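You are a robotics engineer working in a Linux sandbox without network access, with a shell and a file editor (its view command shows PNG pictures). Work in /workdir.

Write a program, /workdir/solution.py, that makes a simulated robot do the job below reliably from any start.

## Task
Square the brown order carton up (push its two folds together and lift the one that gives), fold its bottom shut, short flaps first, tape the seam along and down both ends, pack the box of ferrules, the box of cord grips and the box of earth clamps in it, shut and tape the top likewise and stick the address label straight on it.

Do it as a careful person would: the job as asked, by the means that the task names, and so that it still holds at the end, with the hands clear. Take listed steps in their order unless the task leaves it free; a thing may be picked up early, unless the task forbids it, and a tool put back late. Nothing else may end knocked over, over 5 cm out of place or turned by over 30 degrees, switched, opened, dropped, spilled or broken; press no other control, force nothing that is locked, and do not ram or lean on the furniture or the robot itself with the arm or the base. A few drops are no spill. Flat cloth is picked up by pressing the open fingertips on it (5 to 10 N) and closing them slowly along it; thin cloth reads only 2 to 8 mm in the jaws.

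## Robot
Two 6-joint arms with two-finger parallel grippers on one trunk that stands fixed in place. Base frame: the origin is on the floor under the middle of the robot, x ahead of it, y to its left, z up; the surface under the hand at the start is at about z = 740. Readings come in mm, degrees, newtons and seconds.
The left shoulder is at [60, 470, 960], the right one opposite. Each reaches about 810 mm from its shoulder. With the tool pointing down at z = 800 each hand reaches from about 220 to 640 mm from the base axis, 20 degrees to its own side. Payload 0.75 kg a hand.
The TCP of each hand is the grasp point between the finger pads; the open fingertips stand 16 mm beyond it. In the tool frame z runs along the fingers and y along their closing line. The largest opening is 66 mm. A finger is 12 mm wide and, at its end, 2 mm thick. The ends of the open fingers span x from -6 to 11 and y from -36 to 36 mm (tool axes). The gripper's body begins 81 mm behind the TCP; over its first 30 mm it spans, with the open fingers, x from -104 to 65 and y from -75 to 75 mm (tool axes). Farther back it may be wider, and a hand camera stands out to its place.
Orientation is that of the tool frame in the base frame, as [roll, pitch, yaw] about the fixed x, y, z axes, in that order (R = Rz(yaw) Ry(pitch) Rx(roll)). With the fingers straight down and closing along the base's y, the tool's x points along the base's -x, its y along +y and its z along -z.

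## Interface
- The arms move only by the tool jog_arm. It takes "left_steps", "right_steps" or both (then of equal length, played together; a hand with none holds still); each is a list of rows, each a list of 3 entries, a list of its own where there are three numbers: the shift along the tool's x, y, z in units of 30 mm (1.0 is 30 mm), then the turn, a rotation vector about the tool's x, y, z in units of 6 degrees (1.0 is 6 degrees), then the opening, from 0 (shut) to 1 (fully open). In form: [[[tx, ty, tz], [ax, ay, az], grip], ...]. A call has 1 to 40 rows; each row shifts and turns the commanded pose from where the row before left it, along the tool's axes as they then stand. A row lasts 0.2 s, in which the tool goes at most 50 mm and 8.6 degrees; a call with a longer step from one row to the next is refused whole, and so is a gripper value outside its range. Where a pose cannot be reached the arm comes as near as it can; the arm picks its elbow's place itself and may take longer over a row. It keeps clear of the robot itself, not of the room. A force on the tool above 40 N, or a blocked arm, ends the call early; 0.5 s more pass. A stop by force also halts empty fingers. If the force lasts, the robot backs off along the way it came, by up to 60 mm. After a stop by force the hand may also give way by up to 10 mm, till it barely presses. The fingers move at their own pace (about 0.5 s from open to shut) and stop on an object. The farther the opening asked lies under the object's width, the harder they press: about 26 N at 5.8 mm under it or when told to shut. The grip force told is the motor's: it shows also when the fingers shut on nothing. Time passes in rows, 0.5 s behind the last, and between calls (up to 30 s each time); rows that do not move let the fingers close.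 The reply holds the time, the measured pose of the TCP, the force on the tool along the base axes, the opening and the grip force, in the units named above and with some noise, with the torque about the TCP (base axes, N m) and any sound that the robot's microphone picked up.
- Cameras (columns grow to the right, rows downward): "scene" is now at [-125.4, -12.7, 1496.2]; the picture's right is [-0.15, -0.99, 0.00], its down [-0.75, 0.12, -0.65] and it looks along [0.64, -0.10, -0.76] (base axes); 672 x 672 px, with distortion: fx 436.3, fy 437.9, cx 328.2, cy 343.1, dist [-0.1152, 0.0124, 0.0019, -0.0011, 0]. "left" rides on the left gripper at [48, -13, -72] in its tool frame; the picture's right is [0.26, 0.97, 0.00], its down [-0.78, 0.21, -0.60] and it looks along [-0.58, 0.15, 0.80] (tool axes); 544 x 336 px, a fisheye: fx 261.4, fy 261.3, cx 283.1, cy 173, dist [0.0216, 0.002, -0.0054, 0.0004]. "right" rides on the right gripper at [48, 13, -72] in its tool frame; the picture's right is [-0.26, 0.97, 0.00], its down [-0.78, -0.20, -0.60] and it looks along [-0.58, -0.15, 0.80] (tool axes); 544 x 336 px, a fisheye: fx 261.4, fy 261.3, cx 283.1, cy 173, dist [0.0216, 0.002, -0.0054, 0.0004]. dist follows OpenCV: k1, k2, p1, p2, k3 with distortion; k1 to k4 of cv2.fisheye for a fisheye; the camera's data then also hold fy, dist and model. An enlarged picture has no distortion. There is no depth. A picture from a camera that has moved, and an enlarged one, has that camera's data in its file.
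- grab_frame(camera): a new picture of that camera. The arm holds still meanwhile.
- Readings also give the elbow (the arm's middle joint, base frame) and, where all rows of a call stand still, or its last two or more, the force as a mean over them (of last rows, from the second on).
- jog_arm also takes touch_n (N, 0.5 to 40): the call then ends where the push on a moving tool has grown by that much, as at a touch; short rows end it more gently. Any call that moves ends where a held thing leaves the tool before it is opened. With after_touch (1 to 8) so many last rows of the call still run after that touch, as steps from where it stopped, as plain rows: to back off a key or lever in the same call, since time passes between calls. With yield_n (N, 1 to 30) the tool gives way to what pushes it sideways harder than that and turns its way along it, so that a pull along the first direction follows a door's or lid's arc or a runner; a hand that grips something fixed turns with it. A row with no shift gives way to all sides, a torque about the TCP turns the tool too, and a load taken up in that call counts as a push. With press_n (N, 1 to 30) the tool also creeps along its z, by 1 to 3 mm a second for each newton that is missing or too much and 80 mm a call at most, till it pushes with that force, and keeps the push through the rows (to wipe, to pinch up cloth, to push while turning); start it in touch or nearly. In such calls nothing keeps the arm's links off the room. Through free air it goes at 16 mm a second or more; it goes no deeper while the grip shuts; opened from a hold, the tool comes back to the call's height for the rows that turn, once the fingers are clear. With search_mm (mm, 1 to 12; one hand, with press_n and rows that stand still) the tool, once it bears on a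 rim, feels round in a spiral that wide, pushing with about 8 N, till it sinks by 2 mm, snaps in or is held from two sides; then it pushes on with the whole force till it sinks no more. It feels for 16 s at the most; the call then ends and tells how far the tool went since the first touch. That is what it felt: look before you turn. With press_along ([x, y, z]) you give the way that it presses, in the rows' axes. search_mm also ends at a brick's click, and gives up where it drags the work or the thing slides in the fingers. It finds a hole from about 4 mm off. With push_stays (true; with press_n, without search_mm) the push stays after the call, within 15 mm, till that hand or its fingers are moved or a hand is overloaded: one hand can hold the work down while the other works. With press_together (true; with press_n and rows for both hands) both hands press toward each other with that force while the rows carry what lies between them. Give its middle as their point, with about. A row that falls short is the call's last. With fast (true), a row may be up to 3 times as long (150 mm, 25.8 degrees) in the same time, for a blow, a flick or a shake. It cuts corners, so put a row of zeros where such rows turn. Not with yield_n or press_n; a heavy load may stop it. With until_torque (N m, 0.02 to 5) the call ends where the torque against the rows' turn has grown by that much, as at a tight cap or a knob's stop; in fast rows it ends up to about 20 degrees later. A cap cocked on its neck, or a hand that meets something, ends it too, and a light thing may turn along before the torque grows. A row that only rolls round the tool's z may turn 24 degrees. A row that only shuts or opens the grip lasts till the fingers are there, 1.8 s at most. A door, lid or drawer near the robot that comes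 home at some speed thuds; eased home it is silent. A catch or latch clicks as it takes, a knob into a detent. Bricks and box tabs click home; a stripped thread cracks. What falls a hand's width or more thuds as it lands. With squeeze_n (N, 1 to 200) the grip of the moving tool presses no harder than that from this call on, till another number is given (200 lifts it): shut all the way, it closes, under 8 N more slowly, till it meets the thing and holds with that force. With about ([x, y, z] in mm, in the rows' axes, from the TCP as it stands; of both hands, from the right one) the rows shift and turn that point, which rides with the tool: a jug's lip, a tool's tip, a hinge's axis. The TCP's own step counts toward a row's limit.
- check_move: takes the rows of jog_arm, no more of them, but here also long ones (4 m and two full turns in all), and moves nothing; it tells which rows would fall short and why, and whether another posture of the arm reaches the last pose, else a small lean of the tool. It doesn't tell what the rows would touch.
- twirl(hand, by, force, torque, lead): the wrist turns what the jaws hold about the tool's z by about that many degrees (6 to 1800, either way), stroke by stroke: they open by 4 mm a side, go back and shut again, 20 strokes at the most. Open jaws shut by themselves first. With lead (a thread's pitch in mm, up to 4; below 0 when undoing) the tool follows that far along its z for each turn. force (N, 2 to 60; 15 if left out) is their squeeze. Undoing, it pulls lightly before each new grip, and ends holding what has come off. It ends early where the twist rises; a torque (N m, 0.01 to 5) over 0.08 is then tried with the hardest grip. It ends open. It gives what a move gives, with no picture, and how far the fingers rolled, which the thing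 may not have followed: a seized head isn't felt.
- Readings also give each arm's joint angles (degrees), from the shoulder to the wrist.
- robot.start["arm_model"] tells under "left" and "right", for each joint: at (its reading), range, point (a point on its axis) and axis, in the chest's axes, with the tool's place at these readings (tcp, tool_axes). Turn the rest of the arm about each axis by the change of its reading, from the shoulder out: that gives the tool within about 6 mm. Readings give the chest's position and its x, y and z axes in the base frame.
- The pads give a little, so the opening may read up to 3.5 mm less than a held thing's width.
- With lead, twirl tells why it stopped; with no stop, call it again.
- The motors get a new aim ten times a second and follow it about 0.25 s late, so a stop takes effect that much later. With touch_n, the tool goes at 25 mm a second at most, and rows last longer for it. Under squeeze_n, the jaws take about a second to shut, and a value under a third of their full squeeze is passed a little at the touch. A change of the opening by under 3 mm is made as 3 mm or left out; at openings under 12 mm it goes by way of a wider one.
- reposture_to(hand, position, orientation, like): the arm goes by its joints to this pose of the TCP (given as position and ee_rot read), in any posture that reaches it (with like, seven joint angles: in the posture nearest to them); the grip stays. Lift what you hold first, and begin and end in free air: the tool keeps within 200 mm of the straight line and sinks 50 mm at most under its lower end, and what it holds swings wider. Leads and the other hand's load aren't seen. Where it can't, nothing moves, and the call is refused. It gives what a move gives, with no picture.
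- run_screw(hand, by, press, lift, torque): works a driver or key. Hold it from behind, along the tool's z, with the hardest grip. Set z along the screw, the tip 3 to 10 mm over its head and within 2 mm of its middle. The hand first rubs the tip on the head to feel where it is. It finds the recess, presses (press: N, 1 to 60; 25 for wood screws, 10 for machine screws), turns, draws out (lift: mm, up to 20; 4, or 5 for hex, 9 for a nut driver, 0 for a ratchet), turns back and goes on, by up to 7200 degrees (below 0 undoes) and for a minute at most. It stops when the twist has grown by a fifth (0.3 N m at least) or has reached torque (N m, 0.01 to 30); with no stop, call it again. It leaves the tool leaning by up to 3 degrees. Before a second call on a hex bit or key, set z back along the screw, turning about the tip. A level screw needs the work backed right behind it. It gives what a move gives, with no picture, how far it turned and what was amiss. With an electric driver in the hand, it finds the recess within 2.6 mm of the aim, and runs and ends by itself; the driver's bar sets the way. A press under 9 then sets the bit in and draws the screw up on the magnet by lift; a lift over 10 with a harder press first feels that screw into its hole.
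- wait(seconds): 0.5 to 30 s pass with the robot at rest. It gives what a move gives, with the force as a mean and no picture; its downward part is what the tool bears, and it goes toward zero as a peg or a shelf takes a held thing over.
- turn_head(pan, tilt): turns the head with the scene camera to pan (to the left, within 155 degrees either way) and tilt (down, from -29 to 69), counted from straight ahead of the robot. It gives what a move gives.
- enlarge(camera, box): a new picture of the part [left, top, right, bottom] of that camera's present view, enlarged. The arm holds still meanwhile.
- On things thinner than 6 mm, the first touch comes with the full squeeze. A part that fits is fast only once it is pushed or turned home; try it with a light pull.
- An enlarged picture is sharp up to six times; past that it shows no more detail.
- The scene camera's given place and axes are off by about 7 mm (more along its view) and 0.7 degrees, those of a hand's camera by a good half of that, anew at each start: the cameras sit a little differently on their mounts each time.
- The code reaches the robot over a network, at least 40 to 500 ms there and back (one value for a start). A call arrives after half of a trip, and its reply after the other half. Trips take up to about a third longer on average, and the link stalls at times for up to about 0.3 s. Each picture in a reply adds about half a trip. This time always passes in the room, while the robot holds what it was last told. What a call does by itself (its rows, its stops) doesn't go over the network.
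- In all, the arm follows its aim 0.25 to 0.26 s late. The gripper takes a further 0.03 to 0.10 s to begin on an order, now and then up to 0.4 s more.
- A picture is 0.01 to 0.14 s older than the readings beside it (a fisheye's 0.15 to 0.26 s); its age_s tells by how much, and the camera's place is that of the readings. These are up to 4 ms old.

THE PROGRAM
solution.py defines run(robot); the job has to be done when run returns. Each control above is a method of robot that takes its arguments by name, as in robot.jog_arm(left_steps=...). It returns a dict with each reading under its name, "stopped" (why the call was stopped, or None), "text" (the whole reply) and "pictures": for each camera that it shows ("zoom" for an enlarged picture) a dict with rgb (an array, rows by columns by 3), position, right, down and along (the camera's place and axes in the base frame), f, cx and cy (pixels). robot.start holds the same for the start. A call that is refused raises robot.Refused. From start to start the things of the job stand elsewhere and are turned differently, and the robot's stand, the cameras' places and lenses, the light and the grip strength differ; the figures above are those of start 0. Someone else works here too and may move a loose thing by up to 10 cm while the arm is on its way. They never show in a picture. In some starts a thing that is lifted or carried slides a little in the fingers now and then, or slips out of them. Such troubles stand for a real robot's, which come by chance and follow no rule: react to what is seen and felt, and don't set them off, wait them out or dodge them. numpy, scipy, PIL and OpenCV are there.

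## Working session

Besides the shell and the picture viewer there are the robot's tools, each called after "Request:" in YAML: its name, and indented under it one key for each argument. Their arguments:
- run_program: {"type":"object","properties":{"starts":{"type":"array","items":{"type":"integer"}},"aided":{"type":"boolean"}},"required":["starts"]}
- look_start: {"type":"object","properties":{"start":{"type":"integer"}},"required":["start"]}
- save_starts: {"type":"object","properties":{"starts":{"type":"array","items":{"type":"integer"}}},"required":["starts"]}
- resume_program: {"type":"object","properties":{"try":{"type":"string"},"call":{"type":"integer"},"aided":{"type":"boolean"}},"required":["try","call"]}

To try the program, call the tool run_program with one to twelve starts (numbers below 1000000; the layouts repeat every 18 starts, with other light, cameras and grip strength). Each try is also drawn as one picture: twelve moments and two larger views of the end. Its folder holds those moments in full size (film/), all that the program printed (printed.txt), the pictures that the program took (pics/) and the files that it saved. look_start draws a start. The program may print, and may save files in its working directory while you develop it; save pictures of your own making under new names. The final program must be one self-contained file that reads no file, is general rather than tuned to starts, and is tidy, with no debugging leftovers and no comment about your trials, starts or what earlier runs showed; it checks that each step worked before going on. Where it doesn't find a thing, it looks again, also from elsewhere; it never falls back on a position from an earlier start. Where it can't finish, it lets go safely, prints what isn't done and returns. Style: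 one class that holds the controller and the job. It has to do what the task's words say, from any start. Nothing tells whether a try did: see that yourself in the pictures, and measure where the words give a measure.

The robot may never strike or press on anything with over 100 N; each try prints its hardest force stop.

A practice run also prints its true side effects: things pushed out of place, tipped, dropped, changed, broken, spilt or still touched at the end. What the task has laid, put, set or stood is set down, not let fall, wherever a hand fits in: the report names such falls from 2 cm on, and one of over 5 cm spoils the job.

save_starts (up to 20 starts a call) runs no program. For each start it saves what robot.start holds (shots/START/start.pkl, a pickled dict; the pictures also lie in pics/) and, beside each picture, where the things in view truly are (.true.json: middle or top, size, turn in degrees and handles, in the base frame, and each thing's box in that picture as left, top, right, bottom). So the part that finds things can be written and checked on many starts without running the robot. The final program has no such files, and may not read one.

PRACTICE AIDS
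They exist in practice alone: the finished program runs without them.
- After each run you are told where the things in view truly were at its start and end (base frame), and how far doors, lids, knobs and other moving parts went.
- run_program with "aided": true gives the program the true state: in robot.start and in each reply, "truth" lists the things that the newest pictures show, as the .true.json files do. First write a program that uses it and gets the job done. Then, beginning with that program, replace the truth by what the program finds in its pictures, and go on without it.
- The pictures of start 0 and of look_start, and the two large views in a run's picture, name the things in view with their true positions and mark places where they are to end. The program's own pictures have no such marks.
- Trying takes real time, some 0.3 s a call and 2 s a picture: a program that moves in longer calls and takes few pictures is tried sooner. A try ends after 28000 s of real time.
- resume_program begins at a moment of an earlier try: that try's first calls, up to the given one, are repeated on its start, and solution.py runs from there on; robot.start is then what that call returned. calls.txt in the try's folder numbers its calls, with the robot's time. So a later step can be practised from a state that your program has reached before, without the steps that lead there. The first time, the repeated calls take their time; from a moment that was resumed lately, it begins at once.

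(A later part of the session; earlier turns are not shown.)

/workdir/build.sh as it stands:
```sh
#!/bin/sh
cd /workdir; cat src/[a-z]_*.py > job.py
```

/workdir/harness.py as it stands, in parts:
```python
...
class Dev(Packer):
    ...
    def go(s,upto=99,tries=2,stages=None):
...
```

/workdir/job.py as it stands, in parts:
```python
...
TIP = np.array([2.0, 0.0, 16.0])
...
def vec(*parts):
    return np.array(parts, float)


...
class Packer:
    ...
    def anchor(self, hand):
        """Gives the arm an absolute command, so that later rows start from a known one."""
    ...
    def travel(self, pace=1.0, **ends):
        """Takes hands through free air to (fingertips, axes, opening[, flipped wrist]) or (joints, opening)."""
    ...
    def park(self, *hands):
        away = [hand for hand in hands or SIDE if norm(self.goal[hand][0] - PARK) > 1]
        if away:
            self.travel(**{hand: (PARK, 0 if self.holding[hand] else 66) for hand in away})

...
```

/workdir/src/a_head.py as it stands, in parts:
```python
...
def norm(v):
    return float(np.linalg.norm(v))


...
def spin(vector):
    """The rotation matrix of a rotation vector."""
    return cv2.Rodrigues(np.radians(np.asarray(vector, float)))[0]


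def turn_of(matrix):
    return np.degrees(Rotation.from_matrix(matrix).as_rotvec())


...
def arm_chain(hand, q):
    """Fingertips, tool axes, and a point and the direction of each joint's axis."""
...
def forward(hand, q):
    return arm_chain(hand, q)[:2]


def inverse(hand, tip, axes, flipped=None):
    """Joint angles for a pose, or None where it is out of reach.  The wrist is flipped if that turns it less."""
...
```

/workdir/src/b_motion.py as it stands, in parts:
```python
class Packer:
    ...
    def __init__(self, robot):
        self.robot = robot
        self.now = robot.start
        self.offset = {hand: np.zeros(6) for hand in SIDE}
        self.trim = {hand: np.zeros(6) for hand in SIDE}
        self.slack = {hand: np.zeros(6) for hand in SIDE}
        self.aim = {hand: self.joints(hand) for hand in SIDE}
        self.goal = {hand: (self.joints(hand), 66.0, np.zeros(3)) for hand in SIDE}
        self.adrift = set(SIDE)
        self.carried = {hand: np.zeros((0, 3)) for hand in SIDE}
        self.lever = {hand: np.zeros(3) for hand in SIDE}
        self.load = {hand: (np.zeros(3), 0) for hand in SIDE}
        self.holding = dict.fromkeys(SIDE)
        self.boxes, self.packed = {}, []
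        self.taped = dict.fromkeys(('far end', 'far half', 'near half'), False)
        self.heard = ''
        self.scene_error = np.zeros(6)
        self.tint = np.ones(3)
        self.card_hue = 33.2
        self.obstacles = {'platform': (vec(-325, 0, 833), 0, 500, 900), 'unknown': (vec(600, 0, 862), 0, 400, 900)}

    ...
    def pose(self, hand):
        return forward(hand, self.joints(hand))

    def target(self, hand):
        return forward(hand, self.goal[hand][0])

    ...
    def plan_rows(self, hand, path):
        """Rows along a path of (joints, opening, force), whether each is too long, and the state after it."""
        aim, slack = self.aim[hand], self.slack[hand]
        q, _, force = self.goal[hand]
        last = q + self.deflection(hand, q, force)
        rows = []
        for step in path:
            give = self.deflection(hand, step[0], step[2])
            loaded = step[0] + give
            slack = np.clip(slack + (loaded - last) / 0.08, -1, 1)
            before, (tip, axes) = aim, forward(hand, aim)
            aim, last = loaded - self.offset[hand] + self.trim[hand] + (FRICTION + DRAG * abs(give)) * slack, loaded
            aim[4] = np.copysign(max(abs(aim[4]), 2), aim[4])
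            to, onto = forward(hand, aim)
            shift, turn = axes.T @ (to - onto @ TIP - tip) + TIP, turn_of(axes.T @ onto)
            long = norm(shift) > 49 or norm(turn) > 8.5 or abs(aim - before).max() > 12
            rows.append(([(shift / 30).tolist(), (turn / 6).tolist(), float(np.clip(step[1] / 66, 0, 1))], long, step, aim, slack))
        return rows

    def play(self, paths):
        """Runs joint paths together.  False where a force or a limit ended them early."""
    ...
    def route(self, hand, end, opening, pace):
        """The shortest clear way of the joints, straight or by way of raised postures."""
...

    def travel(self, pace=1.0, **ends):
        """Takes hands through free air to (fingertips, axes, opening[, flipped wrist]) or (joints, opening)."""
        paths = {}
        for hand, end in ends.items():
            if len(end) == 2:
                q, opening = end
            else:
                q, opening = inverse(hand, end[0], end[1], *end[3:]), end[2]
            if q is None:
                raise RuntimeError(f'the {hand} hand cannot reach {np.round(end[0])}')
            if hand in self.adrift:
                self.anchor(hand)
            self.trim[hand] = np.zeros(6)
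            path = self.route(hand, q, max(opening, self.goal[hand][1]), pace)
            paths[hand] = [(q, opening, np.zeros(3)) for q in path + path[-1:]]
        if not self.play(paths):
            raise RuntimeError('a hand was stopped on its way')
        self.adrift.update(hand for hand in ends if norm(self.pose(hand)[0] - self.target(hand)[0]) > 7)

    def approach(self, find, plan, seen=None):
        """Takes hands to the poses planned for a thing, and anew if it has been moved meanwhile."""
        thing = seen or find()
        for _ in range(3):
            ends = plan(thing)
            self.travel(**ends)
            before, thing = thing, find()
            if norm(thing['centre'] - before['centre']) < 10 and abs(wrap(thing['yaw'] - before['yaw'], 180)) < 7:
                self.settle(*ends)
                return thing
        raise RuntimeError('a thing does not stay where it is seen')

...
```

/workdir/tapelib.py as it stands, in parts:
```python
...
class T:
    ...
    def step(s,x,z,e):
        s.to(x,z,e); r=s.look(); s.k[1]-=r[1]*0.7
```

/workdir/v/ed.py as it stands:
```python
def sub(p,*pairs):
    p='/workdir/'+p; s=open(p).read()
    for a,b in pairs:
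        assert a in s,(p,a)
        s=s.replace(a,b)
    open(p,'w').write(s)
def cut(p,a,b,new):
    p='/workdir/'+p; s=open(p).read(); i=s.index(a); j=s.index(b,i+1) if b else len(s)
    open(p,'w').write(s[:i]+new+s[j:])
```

```bash
cd /workdir && cat src/j_pack.py src/k_label.py src/z_run.py; cat solution.py; cat v/ed.py
```

```text
    # ------------------------------------------------------------------ packing

    def see_box(self, name):
        """A box where it was last seen, or else anywhere round about."""
        best = None
        known = self.boxes.get(name)
        searches = [(known['centre'], known['yaw'], 15, 8)] if known else []
        searches += [(self.tray['centre'], self.tray['yaw'] + 90, 115, 16), ((known or self.tray)['centre'], 0, 190, 88)]
        for centre, yaw, reach, swing in searches:
            box = self.find_box(self.look(level(centre, 780), 100 + reach), name, vec(*centre[:2], yaw), reach, swing)
            best = box if best is None or box['quality'] > best['quality'] else best
            if best['quality'] > 0.5:
                break
        if best['quality'] < 0.3:
            raise RuntimeError(f'the box of {name} is not to be seen')
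        self.boxes[name] = best
        return best

    def box_grasp(self, name, box, end, lean, skew, back=0):
        """Fingertips near one end of a box, with the hand leaning toward its other end."""
        toward = end * heading(box['yaw'] + skew)
        axes = frame(-cosd(lean) * Z - sind(lean) * toward, toward)
        tip = box['centre'] - (BOXES[name][0] / 2 - 28) * end * heading(box['yaw']) - 16 * Z
        return tip - back * axes[:, 2], axes, 66

    def packing_way(self, hand, name, carton):
        """Poses from above the carton down to where a box is let go, with the cameras threaded in between the flaps.

        The outer boxes go in with the hand rolled; the middle one shoves the first up to the far end.
        """
        down, end, roll = {'ferrules': (38, 40, 14), 'cord grips': (-21, 16, 0), 'earth clamps': (-39, -42, -14)}[name]
        ahead = heading(carton['yaw'])
        left = np.cross(Z, ahead)
        side, middle = SIDE[hand] * left, BOXES[name][0] / 2 - 28
        return [(level(carton['centre'] + along * ahead - across * side, z),
                 spin(-roll * left) @ frame(-cosd(lean) * Z - sind(lean) * side, side))
                for along, across, z, lean in ((0.8 * down, middle, 985, 28), (0.8 * down, middle + 3, 925, 22),
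                                               (0.9 * down, 29, 870, 16), (0.95 * down, 29, 838, 17),
                                               (down, 29, 808, 25), (down, 29, 785, 28), (end, 29, 783, 28))]

    def plan_pick(self, hand, name, box, skews=(0,)):
        return self.best_posture(hand, ((choice, [self.box_grasp(name, box, *choice, back) for back in (0, 70)])
                                        for skew in skews for choice in itertools.product((1, -1), (34, 40, 46), (skew,))),
                                 ignore=('tray',))

    def reaches_carton(self, hand, carton, margin=0):
        carton = dict(carton, centre=carton['centre'] + margin * heading(-60 * SIDE[hand]))
        return all(inverse(hand, *pose) is not None for name in BOXES for pose in self.packing_way(hand, name, carton))

    def take_box(self, hand, name, skews=(0,)):
        def plan(box):
            choice[:] = self.plan_pick(hand, name, box, skews) or ()
            if not choice:
                raise RuntimeError(f'the box of {name} is out of reach')
            return {hand: self.box_grasp(name, box, *choice, 70)}

        choice = []
        box = self.approach(lambda: self.see_box(name), plan)
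        tip, axes, _ = self.box_grasp(name, box, *choice)
        self.move(12, **{hand: (tip - 26 * axes[:, 2], axes)})
        self.settle(hand)
        self.move(8, **{hand: (tip, axes)})
        self.grip(hand, 0, 4)
        if abs(self.width(hand) + 2 - BOXES[name][1]) > 7 + abs(choice[2]) / 3:
            self.grip(hand, 66)
            self.move(15, **{hand: (tip - 70 * axes[:, 2], axes)})
            raise RuntimeError(f'the box of {name} was missed')
        self.holding[hand] = (name, tip, axes)
        corners = block_faces(box['centre'], box['yaw'], BOXES[name])
        self.carried[hand] = (np.vstack([corners[:, 0], corners.sum(1)]) - tip) @ axes
        self.move(12, **{hand: (tip + 70 * Z, axes)})

    def set_box_down(self, hand, tip, axes):
        self.travel(**{hand: (tip + 70 * Z, axes, 0)})
        self.move(8, rest=2, **{hand: (tip, axes)})
        self.grip(hand, 66)
        self.empty(hand)
        self.move(15, **{hand: (tip - 70 * axes[:, 2], axes)})

    def put_in(self, hand, name):
        self.travel(0.8, **{hand: (*self.packing_way(hand, name, self.carton)[0], 0)})
        self.settle(hand)
        way = self.packing_way(hand, name, self.carton)
        for count, pose in enumerate(way[1:], 1):
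            if self.width(hand) < 20:
                self.move(12, **{hand: way[count - 1::-1]})
                self.empty(hand)
                raise RuntimeError(f'the box of {name} has slipped out')
            self.move(10 if count < 3 else 6, **{hand: pose})
            if self.miss(hand)[2] > (10 if count < 5 else 22):
                self.move(12, **{hand: way[count - 1::-1]})
                raise RuntimeError(f'the box of {name} does not go in')
        self.grip(hand, min(66, BOXES[name][1] + 7), 4)
        self.empty(hand)
        self.packed.append(name)
        shift = way[-1][0] - way[-2][0]
        self.move(10, **{hand: [(tip + shift, axes) for tip, axes in way[4:1:-1]] + way[1::-1]})

    def pack(self, name):
        if name in self.packed:
            return
        self.locate()
        beside_tray = dict(self.carton, yaw=0, centre=vec(self.carton['centre'][0], min(-40, self.tray_edge() - 86), 0))
        hand = 'left' if self.reaches_carton('left', beside_tray, 10) else 'right'
        if hand == 'right' and not self.plan_pick(hand, name, self.see_box(name)):
            self.take_box('left', name, (0, 12, -12, 24, -24))
            self.hand_over(name)
        if hand == 'left' and not self.reaches_carton(hand, self.carton, 3):
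            self.shift(beside_tray['centre'], 0, 12)
        self.take_box(hand, name)
        self.put_in(hand, name)
        self.park()

    def hand_over(self, name):
        """Sets a box down from the left hand on the spot that the ferrules have left, where the right hand reaches it."""
        _, tip, axes = self.holding['left']
        box = self.boxes[name]
        spot = min((self.tray['centre'] + end * 92 * heading(self.tray['yaw']) for end in (1, -1)), key=lambda place: place[0])
        shift = level(spot - box['centre'], 0)
        self.set_box_down('left', tip + shift, axes)
        self.boxes[name] = dict(box, centre=box['centre'] + shift)
        self.park()

    # ------------------------------------------------------------------ the label

    def see_label(self):
        for radius in (150, 280):
            label = self.find_label([self.look(self.label['centre'], radius)])
            if label:
                self.label = label
                self.mark_obstacles()
                return label
        raise RuntimeError('the label is not to be seen')

    def label_grasp(self, centre, yaw, choice, tilt, back=0, up=0):
        """The left fingertips on the near left corner of a label, one above it and one below."""
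        turn, side = choice
        along = heading(yaw + turn)
        tip = centre - 36 * heading(yaw) + 16 * heading(yaw + 90) - back * along + up * Z
        return tip, frame(cosd(tilt) * along - sind(tilt) * Z, side * np.cross(Z, along)), 24

    def stick_label(self):
        self.locate()
        top, ahead, left = self.lid()
        spot, yaw = top + 33 * left, self.carton['yaw']
        label = self.see_label()

        def poses(choice):
            return [self.label_grasp(label['centre'], label['yaw'], choice, 25, back) for back in (0, 45)]

        def lays(choice):
            return [self.label_grasp(spot, yaw, choice, 14, back, up) for back, up in ((0, 6), (0, 80), (45, 12))]

        choice = self.best_posture('left', ((choice, poses(choice)) for choice in itertools.product((-35, -45, -55, -65, -25), (1, -1))
                                            if self.best_posture('left', [(choice, lays(choice))], ('carton',))), ('feeder',))
        print(choice)
        if not choice:
            raise RuntimeError('the label is out of reach')
        self.travel(left=self.label_grasp(label['centre'], label['yaw'], choice, 25, 45, 10))
        self.settle('left')
        tip, axes, _ = poses(choice)[0]
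        self.move(8, left=(tip, axes))
        self.grip('left', 0, 4)
        out = heading(label['yaw'])
        self.move(10, left=[(tip + up * Z - back * out, axes) for back, up in ((10, 15), (60, 60), (70, 130))])
        self.carried['left'] = (lattice((-14, 86), (-48, 16), (0, -45)) @ spin(label['yaw'] * Z).T) @ axes
        self.travel(left=(*self.label_grasp(spot, yaw, choice, 14, up=80)[:2], 0))
        self.settle('left')
        self.look(spot, 150)
        self.move(6, rest=2, left=self.label_grasp(spot, yaw, choice, 14, up=30)[:2])
        self.look(spot, 150)
        self.move(4, rest=2, left=self.label_grasp(spot, yaw, choice, 14, up=7)[:2])
        self.look(spot, 150)
        axes = frame(-cosd(20) * Z + sind(20) * left, -left)
        self.travel(right=(spot + 28 * ahead + 50 * Z, axes, 30))
        self.move(6, right=[(spot + 28 * ahead + 10 * Z, axes), (spot + 28 * ahead + 2 * Z, axes, 30, -6 * Z)])
        self.look(spot, 150)
        self.grip('left', 12)
        self.move(6, left=[self.label_grasp(spot, yaw, choice, 14, back, up)[:2] for back, up in ((45, 10), (60, 60))])
        self.empty('left')
        self.park('left')
        self.look(spot, 150)
        self.move(6, right=[(spot - 28 * ahead + 2 * Z, axes, 30, -6 * Z)] * 2 + [(spot - 28 * ahead + 60 * Z, axes)])
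        self.park()
        self.look(spot, 150)

    # ------------------------------------------------------------------ the job

    def empty(self, hand):
        self.holding[hand] = None
        self.carried[hand], self.lever[hand], self.load[hand] = np.zeros((0, 3)), np.zeros(3), (np.zeros(3), 0)

    def let_go(self):
        """Backs both hands off, puts down what they hold and parks them."""
        for hand in SIDE:
            tip, axes = self.pose(hand)
            opening = 0 if self.holding[hand] else min(66, self.width(hand) + 12)
            ways = [(tip + back * axes[:, 2] + up * Z, axes, opening) for back, up in ((-40, 70), (-50, 20), (0, 50))]
            for attempt in [functools.partial(self.move, **{hand: way}) for way in ways if tip[2] < 1000]:
                if self.attempt(attempt):
                    break
        for hand, held in self.holding.items():
            if held:
                self.attempt(self.put_gun_back if held == 'gun' else functools.partial(self.set_box_down, hand, *held[1:]))
        for hand in SIDE:
            self.attempt(functools.partial(self.park, hand))

    def attempt(self, action):
        try:
            action()
        except (RuntimeError, self.robot.Refused) as trouble:
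            print(trouble)
            return False
        return True

    def close_top(self):
        self.shift(self.taping_site(), TAPING_YAW, 24)
        self.fold_flaps()

    def steps(self):
        return [('finding the things', self.survey), ('squaring the carton up', self.square),
                ('standing it bottom up', self.stand), ('folding its bottom', self.fold_flaps),
                ('taping its bottom', self.tape), ('turning it over', self.turn_over),
                *[(f'packing the {name}', functools.partial(self.pack, name)) for name in BOXES],
                ('folding its top', self.close_top), ('taping its top', self.tape), ('sticking the label on', self.stick_label)]

    def work(self):
        steps = self.steps()
        for done, (_, step) in enumerate(steps):
            for _ in range(3):
                if self.attempt(step):
                    break
                self.let_go()
            else:
                print('Not done: ' + ', '.join(name for name, _ in steps[done:]))
                return
        print('The carton is packed, taped and labelled.')


def run(robot):
    Packer(robot).work()
import sys; sys.path.insert(0,'/workdir')
from harness import *
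def run(robot):
    d=Dev(robot); d.spy=True; d.verbose=('crease','put_in','stick_label'); d.go(tries=1)
def sub(p,*pairs):
    p='/workdir/'+p; s=open(p).read()
    for a,b in pairs:
        assert a in s,(p,a)
        s=s.replace(a,b)
    open(p,'w').write(s)
def cut(p,a,b,new):
    p='/workdir/'+p; s=open(p).read(); i=s.index(a); j=s.index(b,i+1) if b else len(s)
    open(p,'w').write(s[:i]+new+s[j:])
```

```bash
cd /workdir && python3 - <<'E'
import sys; sys.path.insert(0,'v')
from ed import *
sub('src/b_motion.py',("        self.boxes, self.packed = {}, []\n","        self.boxes, self.packed = {}, []\n        self.gun_home = None\n"))
E
./build.sh; python3 -c "import job"; ls runs/089_start3 | head; cat runs/089_start3/printed.txt | tail -20; tail -8 runs/089_start3/calls.txt | cut -c1-600; cat v/dry.py; cat v/dryall.sh
```

```text
calls.txt
film
film.png
fit0175.jpg
fit0177.jpg
pics
printed.txt
solution.py
resumed 417.8_299_464_307.pkl 417.8_299_464_307 stage 4
   #175 legs [ 381.8 -137. ] yaw 8.4 ang 89 [90 44 92 50] q0.42 f0.69 | err [-4.2  0.3] -0.6 z866 tilt 90 th 88.9 bB45 fB45 lB91 rB87
   #177 legs [ 381.8 -137. ] yaw 8.4 ang 89 [90 44 92 50] q0.41 f0.68 | err [-4.2  0.3] -0.6 z866 tilt 90 th 88.9 bB45 fB45 lB91 rB87
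   ! #186 left hand out of reach, approached as far as the arm can: row 11 (row 11: the arm can't take that pose from this posture; short by 24.0 mm and 5.0 degrees)
FAILED #186 a hand was stopped on its way [('shift', 1356), ('carry', 1347), ('park', 517), ('travel', 499)]
   #186 L [ 608.1  216.9 1006.1] err [0. 0. 0.] [0. 0. 0.] w 66.0 0.1 q [ 24  16 101 -45  -3  33]
   #186 R [ 538.7 -417.6  930. ] err [0. 0. 0.] [0. 0. 0.] w 66.0 0.0 q [  0   6 129 -52 -19  13]
184 438.5 s jog_arm
185 440.5 s jog_arm
186 444.1 s jog_arm
187 446.9 s jog_arm
188 448.0 s reposture_to
189 451.8 s jog_arm
190 452.9 s reposture_to
191 457.7 s jog_arm
import sys; sys.path.insert(0,'/workdir')
from job import *
import pickle, traceback, copy, time
np.set_printoptions(precision=0,suppress=True,linewidth=200)
LAY=pickle.load(open('/workdir/v/layouts.pkl','rb'))
LAY[4]['near']=300; LAY[15]['carton'].update(centre=vec(510,-223,0),yaw=-10)
import os; V=os.environ.get('V')
class R:
    class Refused(Exception): pass
    start={h+'_joint angles':np.insert(PARK,2,0) for h in SIDE}
    def wait(s,seconds): return s.start
class Dry(Packer):
    def __init__(s,n):
        super().__init__(R()); L=copy.deepcopy(LAY[n]); s.L=L; s.adrift=set()
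        for k in('gun','tray','label','near','far','carton'): setattr(s,k,L[k])
        del s.obstacles['unknown']; s.obstacles.update(L['obstacles'])
        if not any('leaflet' in k for k in s.obstacles) or n==17:
            s.far=max(s.carton['centre'][0]+190,600)
            for back in (0,30,60,90): s.obstacles[f'leaflet {back}']=(vec(s.far+back+60,s.tray['centre'][1]-200,800+2.3*back),0,60,212)
        s.mark_obstacles(); s.note_carton(s.carton); s.overview={'position':vec(-125,-12,1496)}; s.rows=0; s.low={}; s.w={}
        if len(L['boxes'])<3: L['boxes']={k:dict(centre=level(s.tray['centre']+e*92*heading(s.tray['yaw']),744+BOXES[k][2]),yaw=s.tray['yaw']+90) for k,e in zip(BOXES,(-1,0,1))}
    def joints(s,h): return s.goal[h][0] if hasattr(s,'goal') else PARK
    def width(s,h): return s.w.get(h,22)
    def play(s,paths,**o):
        s.rows+=max(map(len,paths.values()))+3
        for h,p in paths.items():
            last=s.goal[h][0]
            for q,w,f in p:
                tip,ax,J,_=arm_chain(h,q); P=np.vstack([hand_hull(h,round(w)),s.carried[h]])@ax.T+tip
                for name,(top,yaw,a,b) in s.obstacles.items():
                    if name=='carton' or (name=='tray' and len(s.packed)==3): continue
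                    l=(P-top)@spin(Z*yaw); g=np.c_[abs(l[:,:2])-(a,b),l[:,2]]; d=(np.linalg.norm(np.maximum(g,0),axis=1)+np.minimum(g.max(1),0)).min()
                    if d<8: k=h[0]+':'+name[:4]; s.low[k]=min(s.low.get(k,99),round(d))
                if abs(q-last).max()>20: s.low[h[0]+':jump']=max(s.low.get(h[0]+':jump',0),round(abs(q-last).max()))
                if q[2]<20: s.low[h[0]+':q3']=round(min(s.low.get(h[0]+':q3',99),q[2]))
                last=q
            s.goal[h]=p[-1]
            if V: print('   ',traceback.extract_stack()[-3].name,traceback.extract_stack()[-3].lineno,h[0],len(p),forward(h,last)[0],last)
        s.heard+='rip'; return True
    def settle(s,*h,**k): pass
    def feel(s,h,p,w): s.move(**{h:p}); return 0
    def look(s,*a): pass
    def locate(s,*states,loose=None,reach=0,swing=0,**e): return s.note_carton({**s.carton,**e,**(states[0] if states else {})})
    def see_gun(s): s.w['right']=22; return s.gun
    def see_label(s): return s.label
    def see_hold(s):
        s.show_gun()
    def see_tape(s): s.taped.update({'far half':True,'near half':True})
    def see_box(s,n): s.w={h:BOXES[n][1] for h in SIDE}; return s.boxes.setdefault(n,s.L['boxes'][n])
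    def put_in(s,h,n): s.low['by']=h[0]; super().put_in(h,n)
    def hand_over(s,n): s.low['handover']=1; super().hand_over(n)
if __name__=='__main__':
  for n in map(int,sys.argv[1:]) if sys.argv[1:] else range(18):
    d=Dry(n); out=[]; t=time.time()
    for i,(name,f) in enumerate(d.steps()[1:]):
        d.low={}; V=os.environ.get('V')==str(i+1)
        try: f()
        except RuntimeError as e:
            tb=[x for x in traceback.extract_tb(e.__traceback__) if x.name not in('move','travel','route','<module>','approach','roll','park')]
            out.append(f'[{i+1} FAIL {tb[-1].name}:{tb[-1].lineno} {e}]')
            if i+1<5 and i+1!=4: break
            for h in SIDE: d.goal[h]=(PARK,66,np.zeros(3)); d.empty(h)
            d.mark_obstacles()
            if i+1==4: d.carton['flaps']=[90]*4
            if i+1==5: d.carton.update(lie='upright',flaps=[0]*4,centre=vec(385,d.tray_edge()-192,0))
        skip={4:('r:roll','r:hand'),10:('r:roll','r:hand'),11:('l:feed',),6:(':tray',),7:(':tray',),8:(':tray',)}.get(i+1,())
        low={k:v for k,v in d.low.items() if not any(x in k for x in skip)}
        if low: out.append(f'{i+1}:'+','.join(f'{k}={v}' for k,v in low.items()))
    print(n,f'{d.rows*.2:.0f}s/{time.time()-t:.0f}',' '.join(out),flush=True)
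cd /workdir; ./build.sh; cd v; (python3 dry.py 0 1 2 3 4 5 6 7 8 > d1.txt 2>&1 & python3 dry.py 9 10 11 12 13 14 15 16 17 > d2.txt 2>&1; wait); cat d1.txt d2.txt | sed 's/hand cannot reach/!/g; s/the //g' | cut -c1-330
```

```bash
cd /workdir && cat > solution.py <<'E'
import sys; sys.path.insert(0,'/workdir')
from harness import *
def run(robot):
    d=Dev(robot); d.obstacles={}; d.park()
    h='left'; q0=vec(24,10,101,-45,-20,33)
    d.travel(left=(vec(24,10,101,-45,20,33),66))
    d.anchor(h)
    def rows(qs):
        out=[]; last=d.aim[h]
        for q in qs:
            tip,axes=forward(h,last); to,onto=forward(h,q)
            shift,turn=axes.T@(to-onto@TIP-tip)+TIP,turn_of(axes.T@onto)
            out.append([(shift/30).tolist(),(turn/6).tolist(),1.0]); last=q
        return out
    a=d.aim[h].copy()
    first=True
    for others in (0,1):
      for delta in (0,.3,1):
        line=''
        for lo,hi in ((1,-1),(2,-2),(3,-3),(4,-4),(1,-3),(2,-6),(6,-2),(1,-7),(7,-1),(3,-5),(2,-4),(4,-2),(2,-3)):
            q5=[14,8,lo,hi,-8,-14]
            qs=[a+others*i*vec(-1.5,-2,1,3,0,-2) for i in range(6)]
            for q,v in zip(qs,q5): q[4]=v
            # out-of-plane miss
            out=[]; last=forward(h,a)
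            for q in qs:
                tip,ax,P,D=arm_chain(h,q); Rm=spin(delta*np.cross(D[3],D[4])); tip=P[3]+Rm@(tip-P[3]); ax=Rm@ax
                shift,turn=last[1].T@(tip-ax@TIP-last[0])+TIP,turn_of(last[1].T@ax)
                out.append([(shift/30).tolist(),(turn/6).tolist(),1.0]); last=(tip,ax)
            try: t=robot.check_move(left_steps=out)['text']
            except robot.Refused as e: t='REF'+str(e)
            if first: print(t); first=False
            bad='short' in t and 'No row' not in t
            m=re.search(r'row (\d+)',t)
            line+=f' ({lo},{hi}):'+('REF' if t.startswith('REF') else 'r'+m.group(1) if m else 'ok')
            if m and others==1 and delta==1 and lo==2 and hi==-2: print(t)
        print(others,delta,line)
E
```

```text
(no output)
```

Request:
run_program:
  starts: [3]
  aided: true

```text
start 3: the program ran to its end; ended at 35 s after 83 calls; force stops 0; side effects: none; picture: runs/090_start3/film.png
truly, at the start (base frame, mm): brown order carton middle [385.0, -100.0, 742.0], turned -75.0 degrees; box of ferrules middle [299.0, 115.0, 765.0], turned -87.0 degrees; brown order carton inside top [337.0, -113.0, 813.0], turned -75.0 degrees; box of cord grips middle [391.0, 115.0, 766.0], turned -94.0 degrees; box of earth clamps middle [483.0, 115.0, 764.0], turned -88.0 degrees; address label middle [470.0, 266.0, 815.0], turned -87.0 degrees; order tray middle [391.0, 115.0, 745.0], turned -90.0 degrees; brown order carton left bottom flap middle [293.0, -93.0, 748.0], turned to 0.0 degrees (shut 90.0, open 0.0); brown order carton front bottom flap middle [297.0, -124.0, 742.0], turned to 0.0 degrees (shut 90.0, open 0.0); brown order carton left wall middle [377.0, -71.0, 748.0],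 turned to 2.0 degrees (shut 90.0, open 0.0); label feeder middle [503.0, 268.0, 777.0], turned -87.0 degrees; brown order carton left top flap middle [462.0, -48.0, 748.0], turned to 0.0 degrees (shut 90.0, open 0.0); brown order carton back bottom flap middle [333.0, -259.0, 751.0], turned to 0.0 degrees (shut 90.0, open 0.0); brown order carton front top flap middle [473.0, -76.0, 742.0], turned to 0.0 degrees (shut 90.0, open 0.0); brown order carton back wall middle [421.0, -235.0, 751.0], turned to 178.0 degrees (shut 90.0, open 0.0); brown order carton back top flap middle [510.0, -211.0, 751.0], turned to 0.0 degrees (shut 90.0, open 0.0)
truly, at the end (base frame, mm): brown order carton middle [385.0, -100.0, 742.0], turned -75.0 degrees; box of ferrules middle [299.0, 115.0, 765.0], turned -87.0 degrees; brown order carton inside top [337.0, -113.0, 813.0], turned -75.0 degrees; box of cord grips middle [391.0, 115.0, 766.0], turned -94.0 degrees; box of earth clamps middle [483.0, 115.0, 764.0], turned -88.0 degrees; address label middle [470.0, 266.0, 815.0], turned -87.0 degrees; label feeder middle [503.0, 268.0, 777.0], turned -87.0 degrees; orange work t-shirt middle [573.0, 519.0, 780.0], its own corners (two of the hem, then the upper outer ends) [[451.0, 522.0, 742.0], [582.0, 531.0, 742.0], [475.0, 406.0, 749.0], [488.0, 583.0, 741.0]], the middle of its top edge [688.0, 493.0, 745.0], 14% lying open; order tray middle [391.0, 115.0, 745.0], turned -90.0 degrees; green tape gun middle [511.0, -467.0, 769.0], turned 3.0 degrees; brown order carton back bottom flap middle [333.0, -259.0, 751.0], turned to 0.0 degrees (shut 90.0, open 0.0); carton leaflet middle [725.0, -32.0, 873.0], turned -86.0 degrees; brown order carton back wall middle [421.0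, -235.0, 751.0], turned to 178.0 degrees (shut 90.0, open 0.0); brown order carton left top flap middle [462.0, -48.0, 748.0], turned to 0.0 degrees (shut 90.0, open 0.0)
truly, parts that move: brown order carton left bottom flap turns from 90 (shut) to 0 (open) degrees: 0 at the start, 0 to 0 on the way, 0 at the end; brown order carton front bottom flap turns from 90 (shut) to 0 (open) degrees: 0 at the start, 0 to 0 on the way, 0 at the end; brown order carton left wall turns from 90 (shut) to 0 (open) degrees: 2 at the start, 2 to 2 on the way, 2 at the end; brown order carton left top flap turns from 90 (shut) to 0 (open) degrees: 0 at the start, 0 to 0 on the way, 0 at the end; brown order carton back bottom flap turns from 90 (shut) to 0 (open) degrees: 0 at the start, 0 to 0 on the way, 0 at the end; brown order carton front top flap turns from 90 (shut) to 0 (open) degrees: 0 at the start, 0 to 0 on the way, 0 at the end; brown order carton back wall turns from 90 (shut) to 0 (open) degrees: 178 at the start, 178 to 178 on the way, 178 at the end; brown order carton back top flap turns from 90 (shut) to 0 (open) degrees: 0 at the start, 0 to 0 on the way, 0 at the end
every row is in reach
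0 0  (1,-1):ok (2,-2):ok (3,-3):ok (4,-4):ok (1,-3):ok (2,-6):ok (6,-2):ok (1,-7):ok (7,-1):ok (3,-5):ok (2,-4):ok (4,-2):ok (2,-3):ok
0 0.3  (1,-1):ok (2,-2):ok (3,-3):ok (4,-4):ok (1,-3):ok (2,-6):ok (6,-2):ok (1,-7):ok (7,-1):ok (3,-5):ok (2,-4):ok (4,-2):ok (2,-3):ok
0 1  (1,-1):r4 (2,-2):r4 (3,-3):r4 (4,-4):r4 (1,-3):r4 (2,-6):r4 (6,-2):r4 (1,-7):r4 (7,-1):r4 (3,-5):r4 (2,-4):r4 (4,-2):r4 (2,-3):r4
1 0  (1,-1):ok (2,-2):ok (3,-3):ok (4,-4):ok (1,-3):ok (2,-6):ok (6,-2):ok (1,-7):ok (7,-1):ok (3,-5):ok (2,-4):ok (4,-2):ok (2,-3):ok
1 0.3  (1,-1):ok (2,-2):ok (3,-3):ok (4,-4):ok (1,-3):ok (2,-6):ok (6,-2):ok (1,-7):ok (7,-1):ok (3,-5):ok (2,-4):ok (4,-2):ok (2,-3):ok
left hand would fall short: row 4 (row 4: the arm can't take that pose from this posture; short by 17.0 mm and 3.0 degrees; another posture of the arm reaches the last pose)
1 1  (1,-1):r4 (2,-2):r4 (3,-3):r4 (4,-4):r4 (1,-3):r4 (2,-6):r4 (6,-2):r4 (1,-7):r4 (7,-1):r4 (3,-5):r4 (2,-4):r4 (4,-2):r4 (2,-3):r4
```

```bash
cd /workdir && python3 - <<'E'
import sys; sys.path.insert(0,'v')
from ed import *
sub('src/b_motion.py',
("""            long = norm(shift) > 49 or norm(turn) > 8.5 or abs(aim - before).max() > 12
""","""            most = 2 if aim[4] * before[4] < 0 else 12
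            long = norm(shift) > 49 or norm(turn) > 8.5 or np.delete(abs(aim - before), 4).max() > most
"""))
cut('src/b_motion.py','    def travel(','    def approach(','''    def travel(self, pace=1.0, **ends):
        """Takes hands through free air to (fingertips, axes, opening[, flipped wrist]) or (joints, opening)."""
        for _ in range(3):
            paths = {}
            for hand, end in ends.items():
                q, opening = end if len(end) == 2 else (inverse(hand, end[0], end[1], *end[3:]), end[2])
                if q is None:
                    raise RuntimeError(f'the {hand} hand cannot reach {np.round(end[0])}')
                path = self.route(hand, q, max(opening, self.goal[hand][1]), pace)
                if hand in self.adrift or any(step[4] * self.goal[hand][0][4] < 0 for step in path):
                    self.anchor(hand)
                self.trim[hand] = np.zeros(6)
                paths[hand] = [(step, opening, np.zeros(3)) for step in path + path[-1:]]
            if self.play(paths):
                self.adrift.update(hand for hand in ends if norm(self.pose(hand)[0] - self.target(hand)[0]) > 7)
                return
            if 'out of reach' not in self.now['text']:
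                break
        raise RuntimeError('a hand was stopped on its way')

''')
E
cat > solution.py <<'E'
import sys; sys.path.insert(0,'/workdir')
from harness import *
def run(robot):
    d=Dev(robot); d.spy=True; d.verbose=('crease','put_in','stick_label'); d.go(tries=1)
E
./build.sh; cd v; python3 dry.py 3 | tail -3
```

```text
Traceback (most recent call last):
  File "/workdir/v/dry.py", line 57, in <module>
    try: f()
         ~^^
  File "/workdir/job.py", line 1305, in tape
    self.take_gun()
    ~~~~~~~~~~~~~^^
  File "/workdir/job.py", line 1171, in take_gun
    self.travel(right=(*self.gun_grasp(gun, vec(-35, 0, 62)), 66))
    ~~~~~~~~~~~^^^^^^^^^^^^^^^^^^^^^^^^^^^^^^^^^^^^^^^^^^^^^^^^^^^
  File "/workdir/job.py", line 495, in travel
    self.anchor(hand)
    ~~~~~~~~~~~^^^^^^
  File "/workdir/job.py", line 438, in anchor
    self.now = self.robot.reposture_to(
               ^^^^^^^^^^^^^^^^^^^^^^^
AttributeError: 'R' object has no attribute 'reposture_to'
```

```bash
cd /workdir && sed -i 's/^    def settle(s,\*h,\*\*k): pass/&\n    def anchor(s,h): pass/' v/dry.py && cd v && python3 dry.py 3 | tail -3
```

```text
(-35, 1)
3 734s/3 1:l:tray=1 4:r:jump=25 5:l:tray=3 6:by=l 7:by=l 8:by=l 10:r:jump=25,r:plat=6
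```

Request:
resume_program:
  try: "086_start3"
  call: 174
  aided: true

```text
start 3: the program ran to its end; ended at 1186 s after 334 calls; force stops 1, the hardest at 43 N; side effects: none; picture: runs/091_start3/film.png
truly, at the start (base frame, mm): brown order carton middle [385.0, -100.0, 742.0], turned -75.0 degrees; box of ferrules middle [299.0, 115.0, 765.0], turned -87.0 degrees; brown order carton inside top [337.0, -113.0, 813.0], turned -75.0 degrees; box of cord grips middle [391.0, 115.0, 766.0], turned -94.0 degrees; box of earth clamps middle [483.0, 115.0, 764.0], turned -88.0 degrees; address label middle [470.0, 266.0, 815.0], turned -87.0 degrees; order tray middle [391.0, 115.0, 745.0], turned -90.0 degrees; brown order carton left bottom flap middle [293.0, -93.0, 748.0], turned to 0.0 degrees (shut 90.0, open 0.0); brown order carton front bottom flap middle [297.0, -124.0, 742.0], turned to 0.0 degrees (shut 90.0, open 0.0); brown order carton left wall middle [377.0, -71.0, 748.0], turned to 2.0 degrees (shut 90.0, open 0.0); label feeder middle [503.0, 268.0, 777.0], turned -87.0 degrees; brown order carton left top flap middle [462.0, -48.0, 748.0], turned to 0.0 degrees (shut 90.0, open 0.0); brown order carton back bottom flap middle [333.0, -259.0, 751.0], turned to 0.0 degrees (shut 90.0, open 0.0); brown order carton front top flap middle [473.0, -76.0, 742.0], turned to 0.0 degrees (shut 90.0, open 0.0); brown order carton back wall middle [421.0, -235.0, 751.0], turned to 178.0 degrees (shut 90.0, open 0.0); brown order carton back top flap middle [510.0, -211.0, 751.0], turned to 0.0 degrees (shut 90.0, open 0.0)
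truly, at the end (base frame, mm): brown order carton middle [393.0, -82.0, 797.0], turned -13.0 degrees; box of ferrules middle [448.0, -179.0, 768.0], turned -100.0 degrees; brown order carton inside top [376.0, -152.0, 748.0], turned -13.0 degrees; box of cord grips middle [384.0, -174.0, 768.0], turned -107.0 degrees; box of earth clamps middle [334.0, -148.0, 767.0], turned -105.0 degrees; address label middle [470.0, 266.0, 815.0], turned -87.0 degrees; brown order carton back top flap middle [370.0, -198.0, 878.0], turned to 45.5 degrees (shut 90.0, open 0.0); green tape gun middle [502.0, -470.0, 769.0], turned 7.0 degrees; brown order carton back wall middle [364.0, -223.0, 797.0], turned to 91.9 degrees (shut 90.0, open 0.0); brown order carton right top flap middle [442.0, -169.0, 850.0], turned to 88.0 degrees (shut 90.0, open 0.0); brown order carton left top flap middle [314.0, -136.0, 853.0], turned to 84.5 degrees (shut 90.0, open 0.0); orange work t-shirt middle [573.0, 519.0, 780.0], its own corners (two of the hem, then the upper outer ends) [[451.0, 522.0, 742.0], [582.0, 531.0, 742.0], [475.0, 406.0, 749.0], [488.0, 583.0, 741.0]], the middle of its top edge [688.0, 493.0, 745.0], 14% lying open; label feeder middle [503.0, 268.0, 777.0], turned -87.0 degrees; brown order carton front top flap middle [392.0, -84.0, 889.0], turned to 2.8 degrees (shut 90.0, open 0.0); brown order carton right wall middle [477.0, -177.0, 797.0], turned to 88.1 degrees (shut 90.0, open 0.0); brown order carton left wall middle [279.0, -129.0, 797.0], turned to 88.1 degrees (shut 90.0, open 0.0)
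truly, parts that move: brown order carton left bottom flap turns from 90 (shut) to 0 (open) degrees: 0 at the start, 0 to 91.3 on the way, 89.7 at the end; brown order carton front bottom flap turns from 90 (shut) to 0 (open) degrees: 0 at the start, 0 to 90.4 on the way, 90 at the end; brown order carton left wall turns from 90 (shut) to 0 (open) degrees: 2 at the start, 2 to 88.9 on the way, 88.1 at the end; brown order carton left top flap turns from 90 (shut) to 0 (open) degrees: 0 at the start, 0 to 148.9 on the way, 84.5 at the end; brown order carton back bottom flap turns from 90 (shut) to 0 (open) degrees: 0 at the start, 0 to 90.5 on the way, 90 at the end; brown order carton front top flap turns from 90 (shut) to 0 (open) degrees: 0 at the start, -1.3 to 9.8 on the way, 2.8 at the end; brown order carton back wall turns from 90 (shut) to 0 (open) degrees: 178 at the start, 91.1 to 178 on the way, 91.9 at the end; brown order carton back top flap turns from 90 (shut) to 0 (open) degrees: 0 at the start, 0 to 90.2 on the way, 45.5 at the end
77 crease:1081 R [ 447.5 -170.7  823.1] m[ 1.2 -1.6  4. ] w66 F[1 2 6]
   #478 crease:1082 R [ 451.7 -169.9  819.8] m[-4.9  1.5 -1.7] w22 F[-9 -5  1]
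   #479 crease:1083 R [ 401.4 -162.5  937.4] m[-0.9 -3.3 -1.7] w66 F[ 9  7 -1]
   #481 upright [ 362.1 -151.4] yaw -13.4 ang 94 [87  0 80  0] q0.49 f0.72 | err [-1.9  0.5] -0.4 z797 tilt 90 th 87.3 bB90 lT82 rT79
   #482 crease:1080 R [ 404.1 -155.4  938.8] m[-0.8  1.1 -0.2] w66 F[-7 -6 -1]
   #483 upright [ 362.1 -151.9] yaw -13.7 ang 94 [87  0 80  0] q0.44 f0.68 | err [-1.9  0. ] -0.7 z797 tilt 90 th 87.3 bB90 fB90 lB90 lT82 rB90 rT79
   #484 crease:1081 R [ 449.4 -168.5  821. ] m[ 0.7 -0.7  2. ] w66 F[2 2 5]
   #485 crease:1082 R [ 457.  -169.9  819.3] m[-3.5  0.8 -2.4] w22 F[-10  -5  -2]
   #486 crease:1083 R [ 406.2 -158.3  938.8] m[ 1.3 -1.2 -0.3] w66 F[ 9  7 -1]
   #488 upright [ 368.6 -150.9] yaw -14.8 ang 94 [87  0 85  0] q0.49 f0.73 | err [-2.2 -0.2] -0.8 z797 tilt 90 th 87.3 bB90 lT82 rT84
   #489 crease:1080 R [ 409.5 -155.1  939.9] m[-1.8  1.8  0.9] w66 F[-8 -6 -1]
   #490 upright [ 368.2 -150.9] yaw -14.8 ang 94 [87  0 85  0] q0.45 f0.70 | err [-2.5 -0.2] -0.8 z797 tilt 90 th 87.3 bB90 fB90 lT82 rB90 rT84
   #491 crease:1080 R [ 412.6 -156.8  939.5] m[1.3 0.1 0.5] w66 F[-5 -4  0]
   #492 crease:1081 R [ 458.1 -170.7  821.2] m[ 3.7 -2.3  2.2] w66 F[0 1 5]
   #493 crease:1082 R [ 464.4 -170.5  820.2] m[-3.2  1.3 -1.6] w22 F[-11  -6   0]
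   #494 crease:1083 R [ 413.1 -159.   940.4] m[ 2.1 -2.1  1.3] w66 F[9 8 1]
   #496 upright [ 376.  -149.4] yaw -15.2 ang 93 [87  0 88  0] q0.47 f0.71 | err [-2.8  0.3] -1.2 z797 tilt 90 th 87.3 bB90 lT82 rT86
   #498 upright [ 375.6 -149. ] yaw -15.2 ang 93 [87  0 88  0] q0.41 f0.67 | err [-3.2  0.7] -1.2 z797 tilt 90 th 87.3 bB90 lB90 lT82 rB90 rT86
   #502 upright [ 377.6 -147.1] yaw -15.9 ang 94 [87  0 88 49] q0.46 f0.72 | err [-3.6  0.2] -0.9 z797 tilt 90 th 87.6 bB90 bT46 lT84 rT88
   #504 upright [ 377.5 -147.2] yaw -15.8 ang 94 [87  0 88 49] q0.42 f0.69 | err [-3.7  0.1] -0.8 z797 tilt 90 th 87.6 bT46 fB90 lB90 lT84 rB90 rT88
   ! #505 stopped in row 29 (right hand): the force on the tool passed its limit at 43 N (the readings are from after the stop)
FAILED #505 a hand was stopped [('close_top', 1597), ('fold_flaps', 1128), ('wedge', 1102), ('move', 407)]
   #505 L [ 298.6  471.3 1054.6] err [-2.5  1.3 -0.8] [-0.1  0.2 -0.1] w 65.7 0.0 q [  0 -22 110   0  92  -1]
   #505 R [373.1 -70.3 915.5] err [0. 0. 0.] [0. 0. 0.] w 0.0 0.0 q [ 46  15 103  23  34  46]
```

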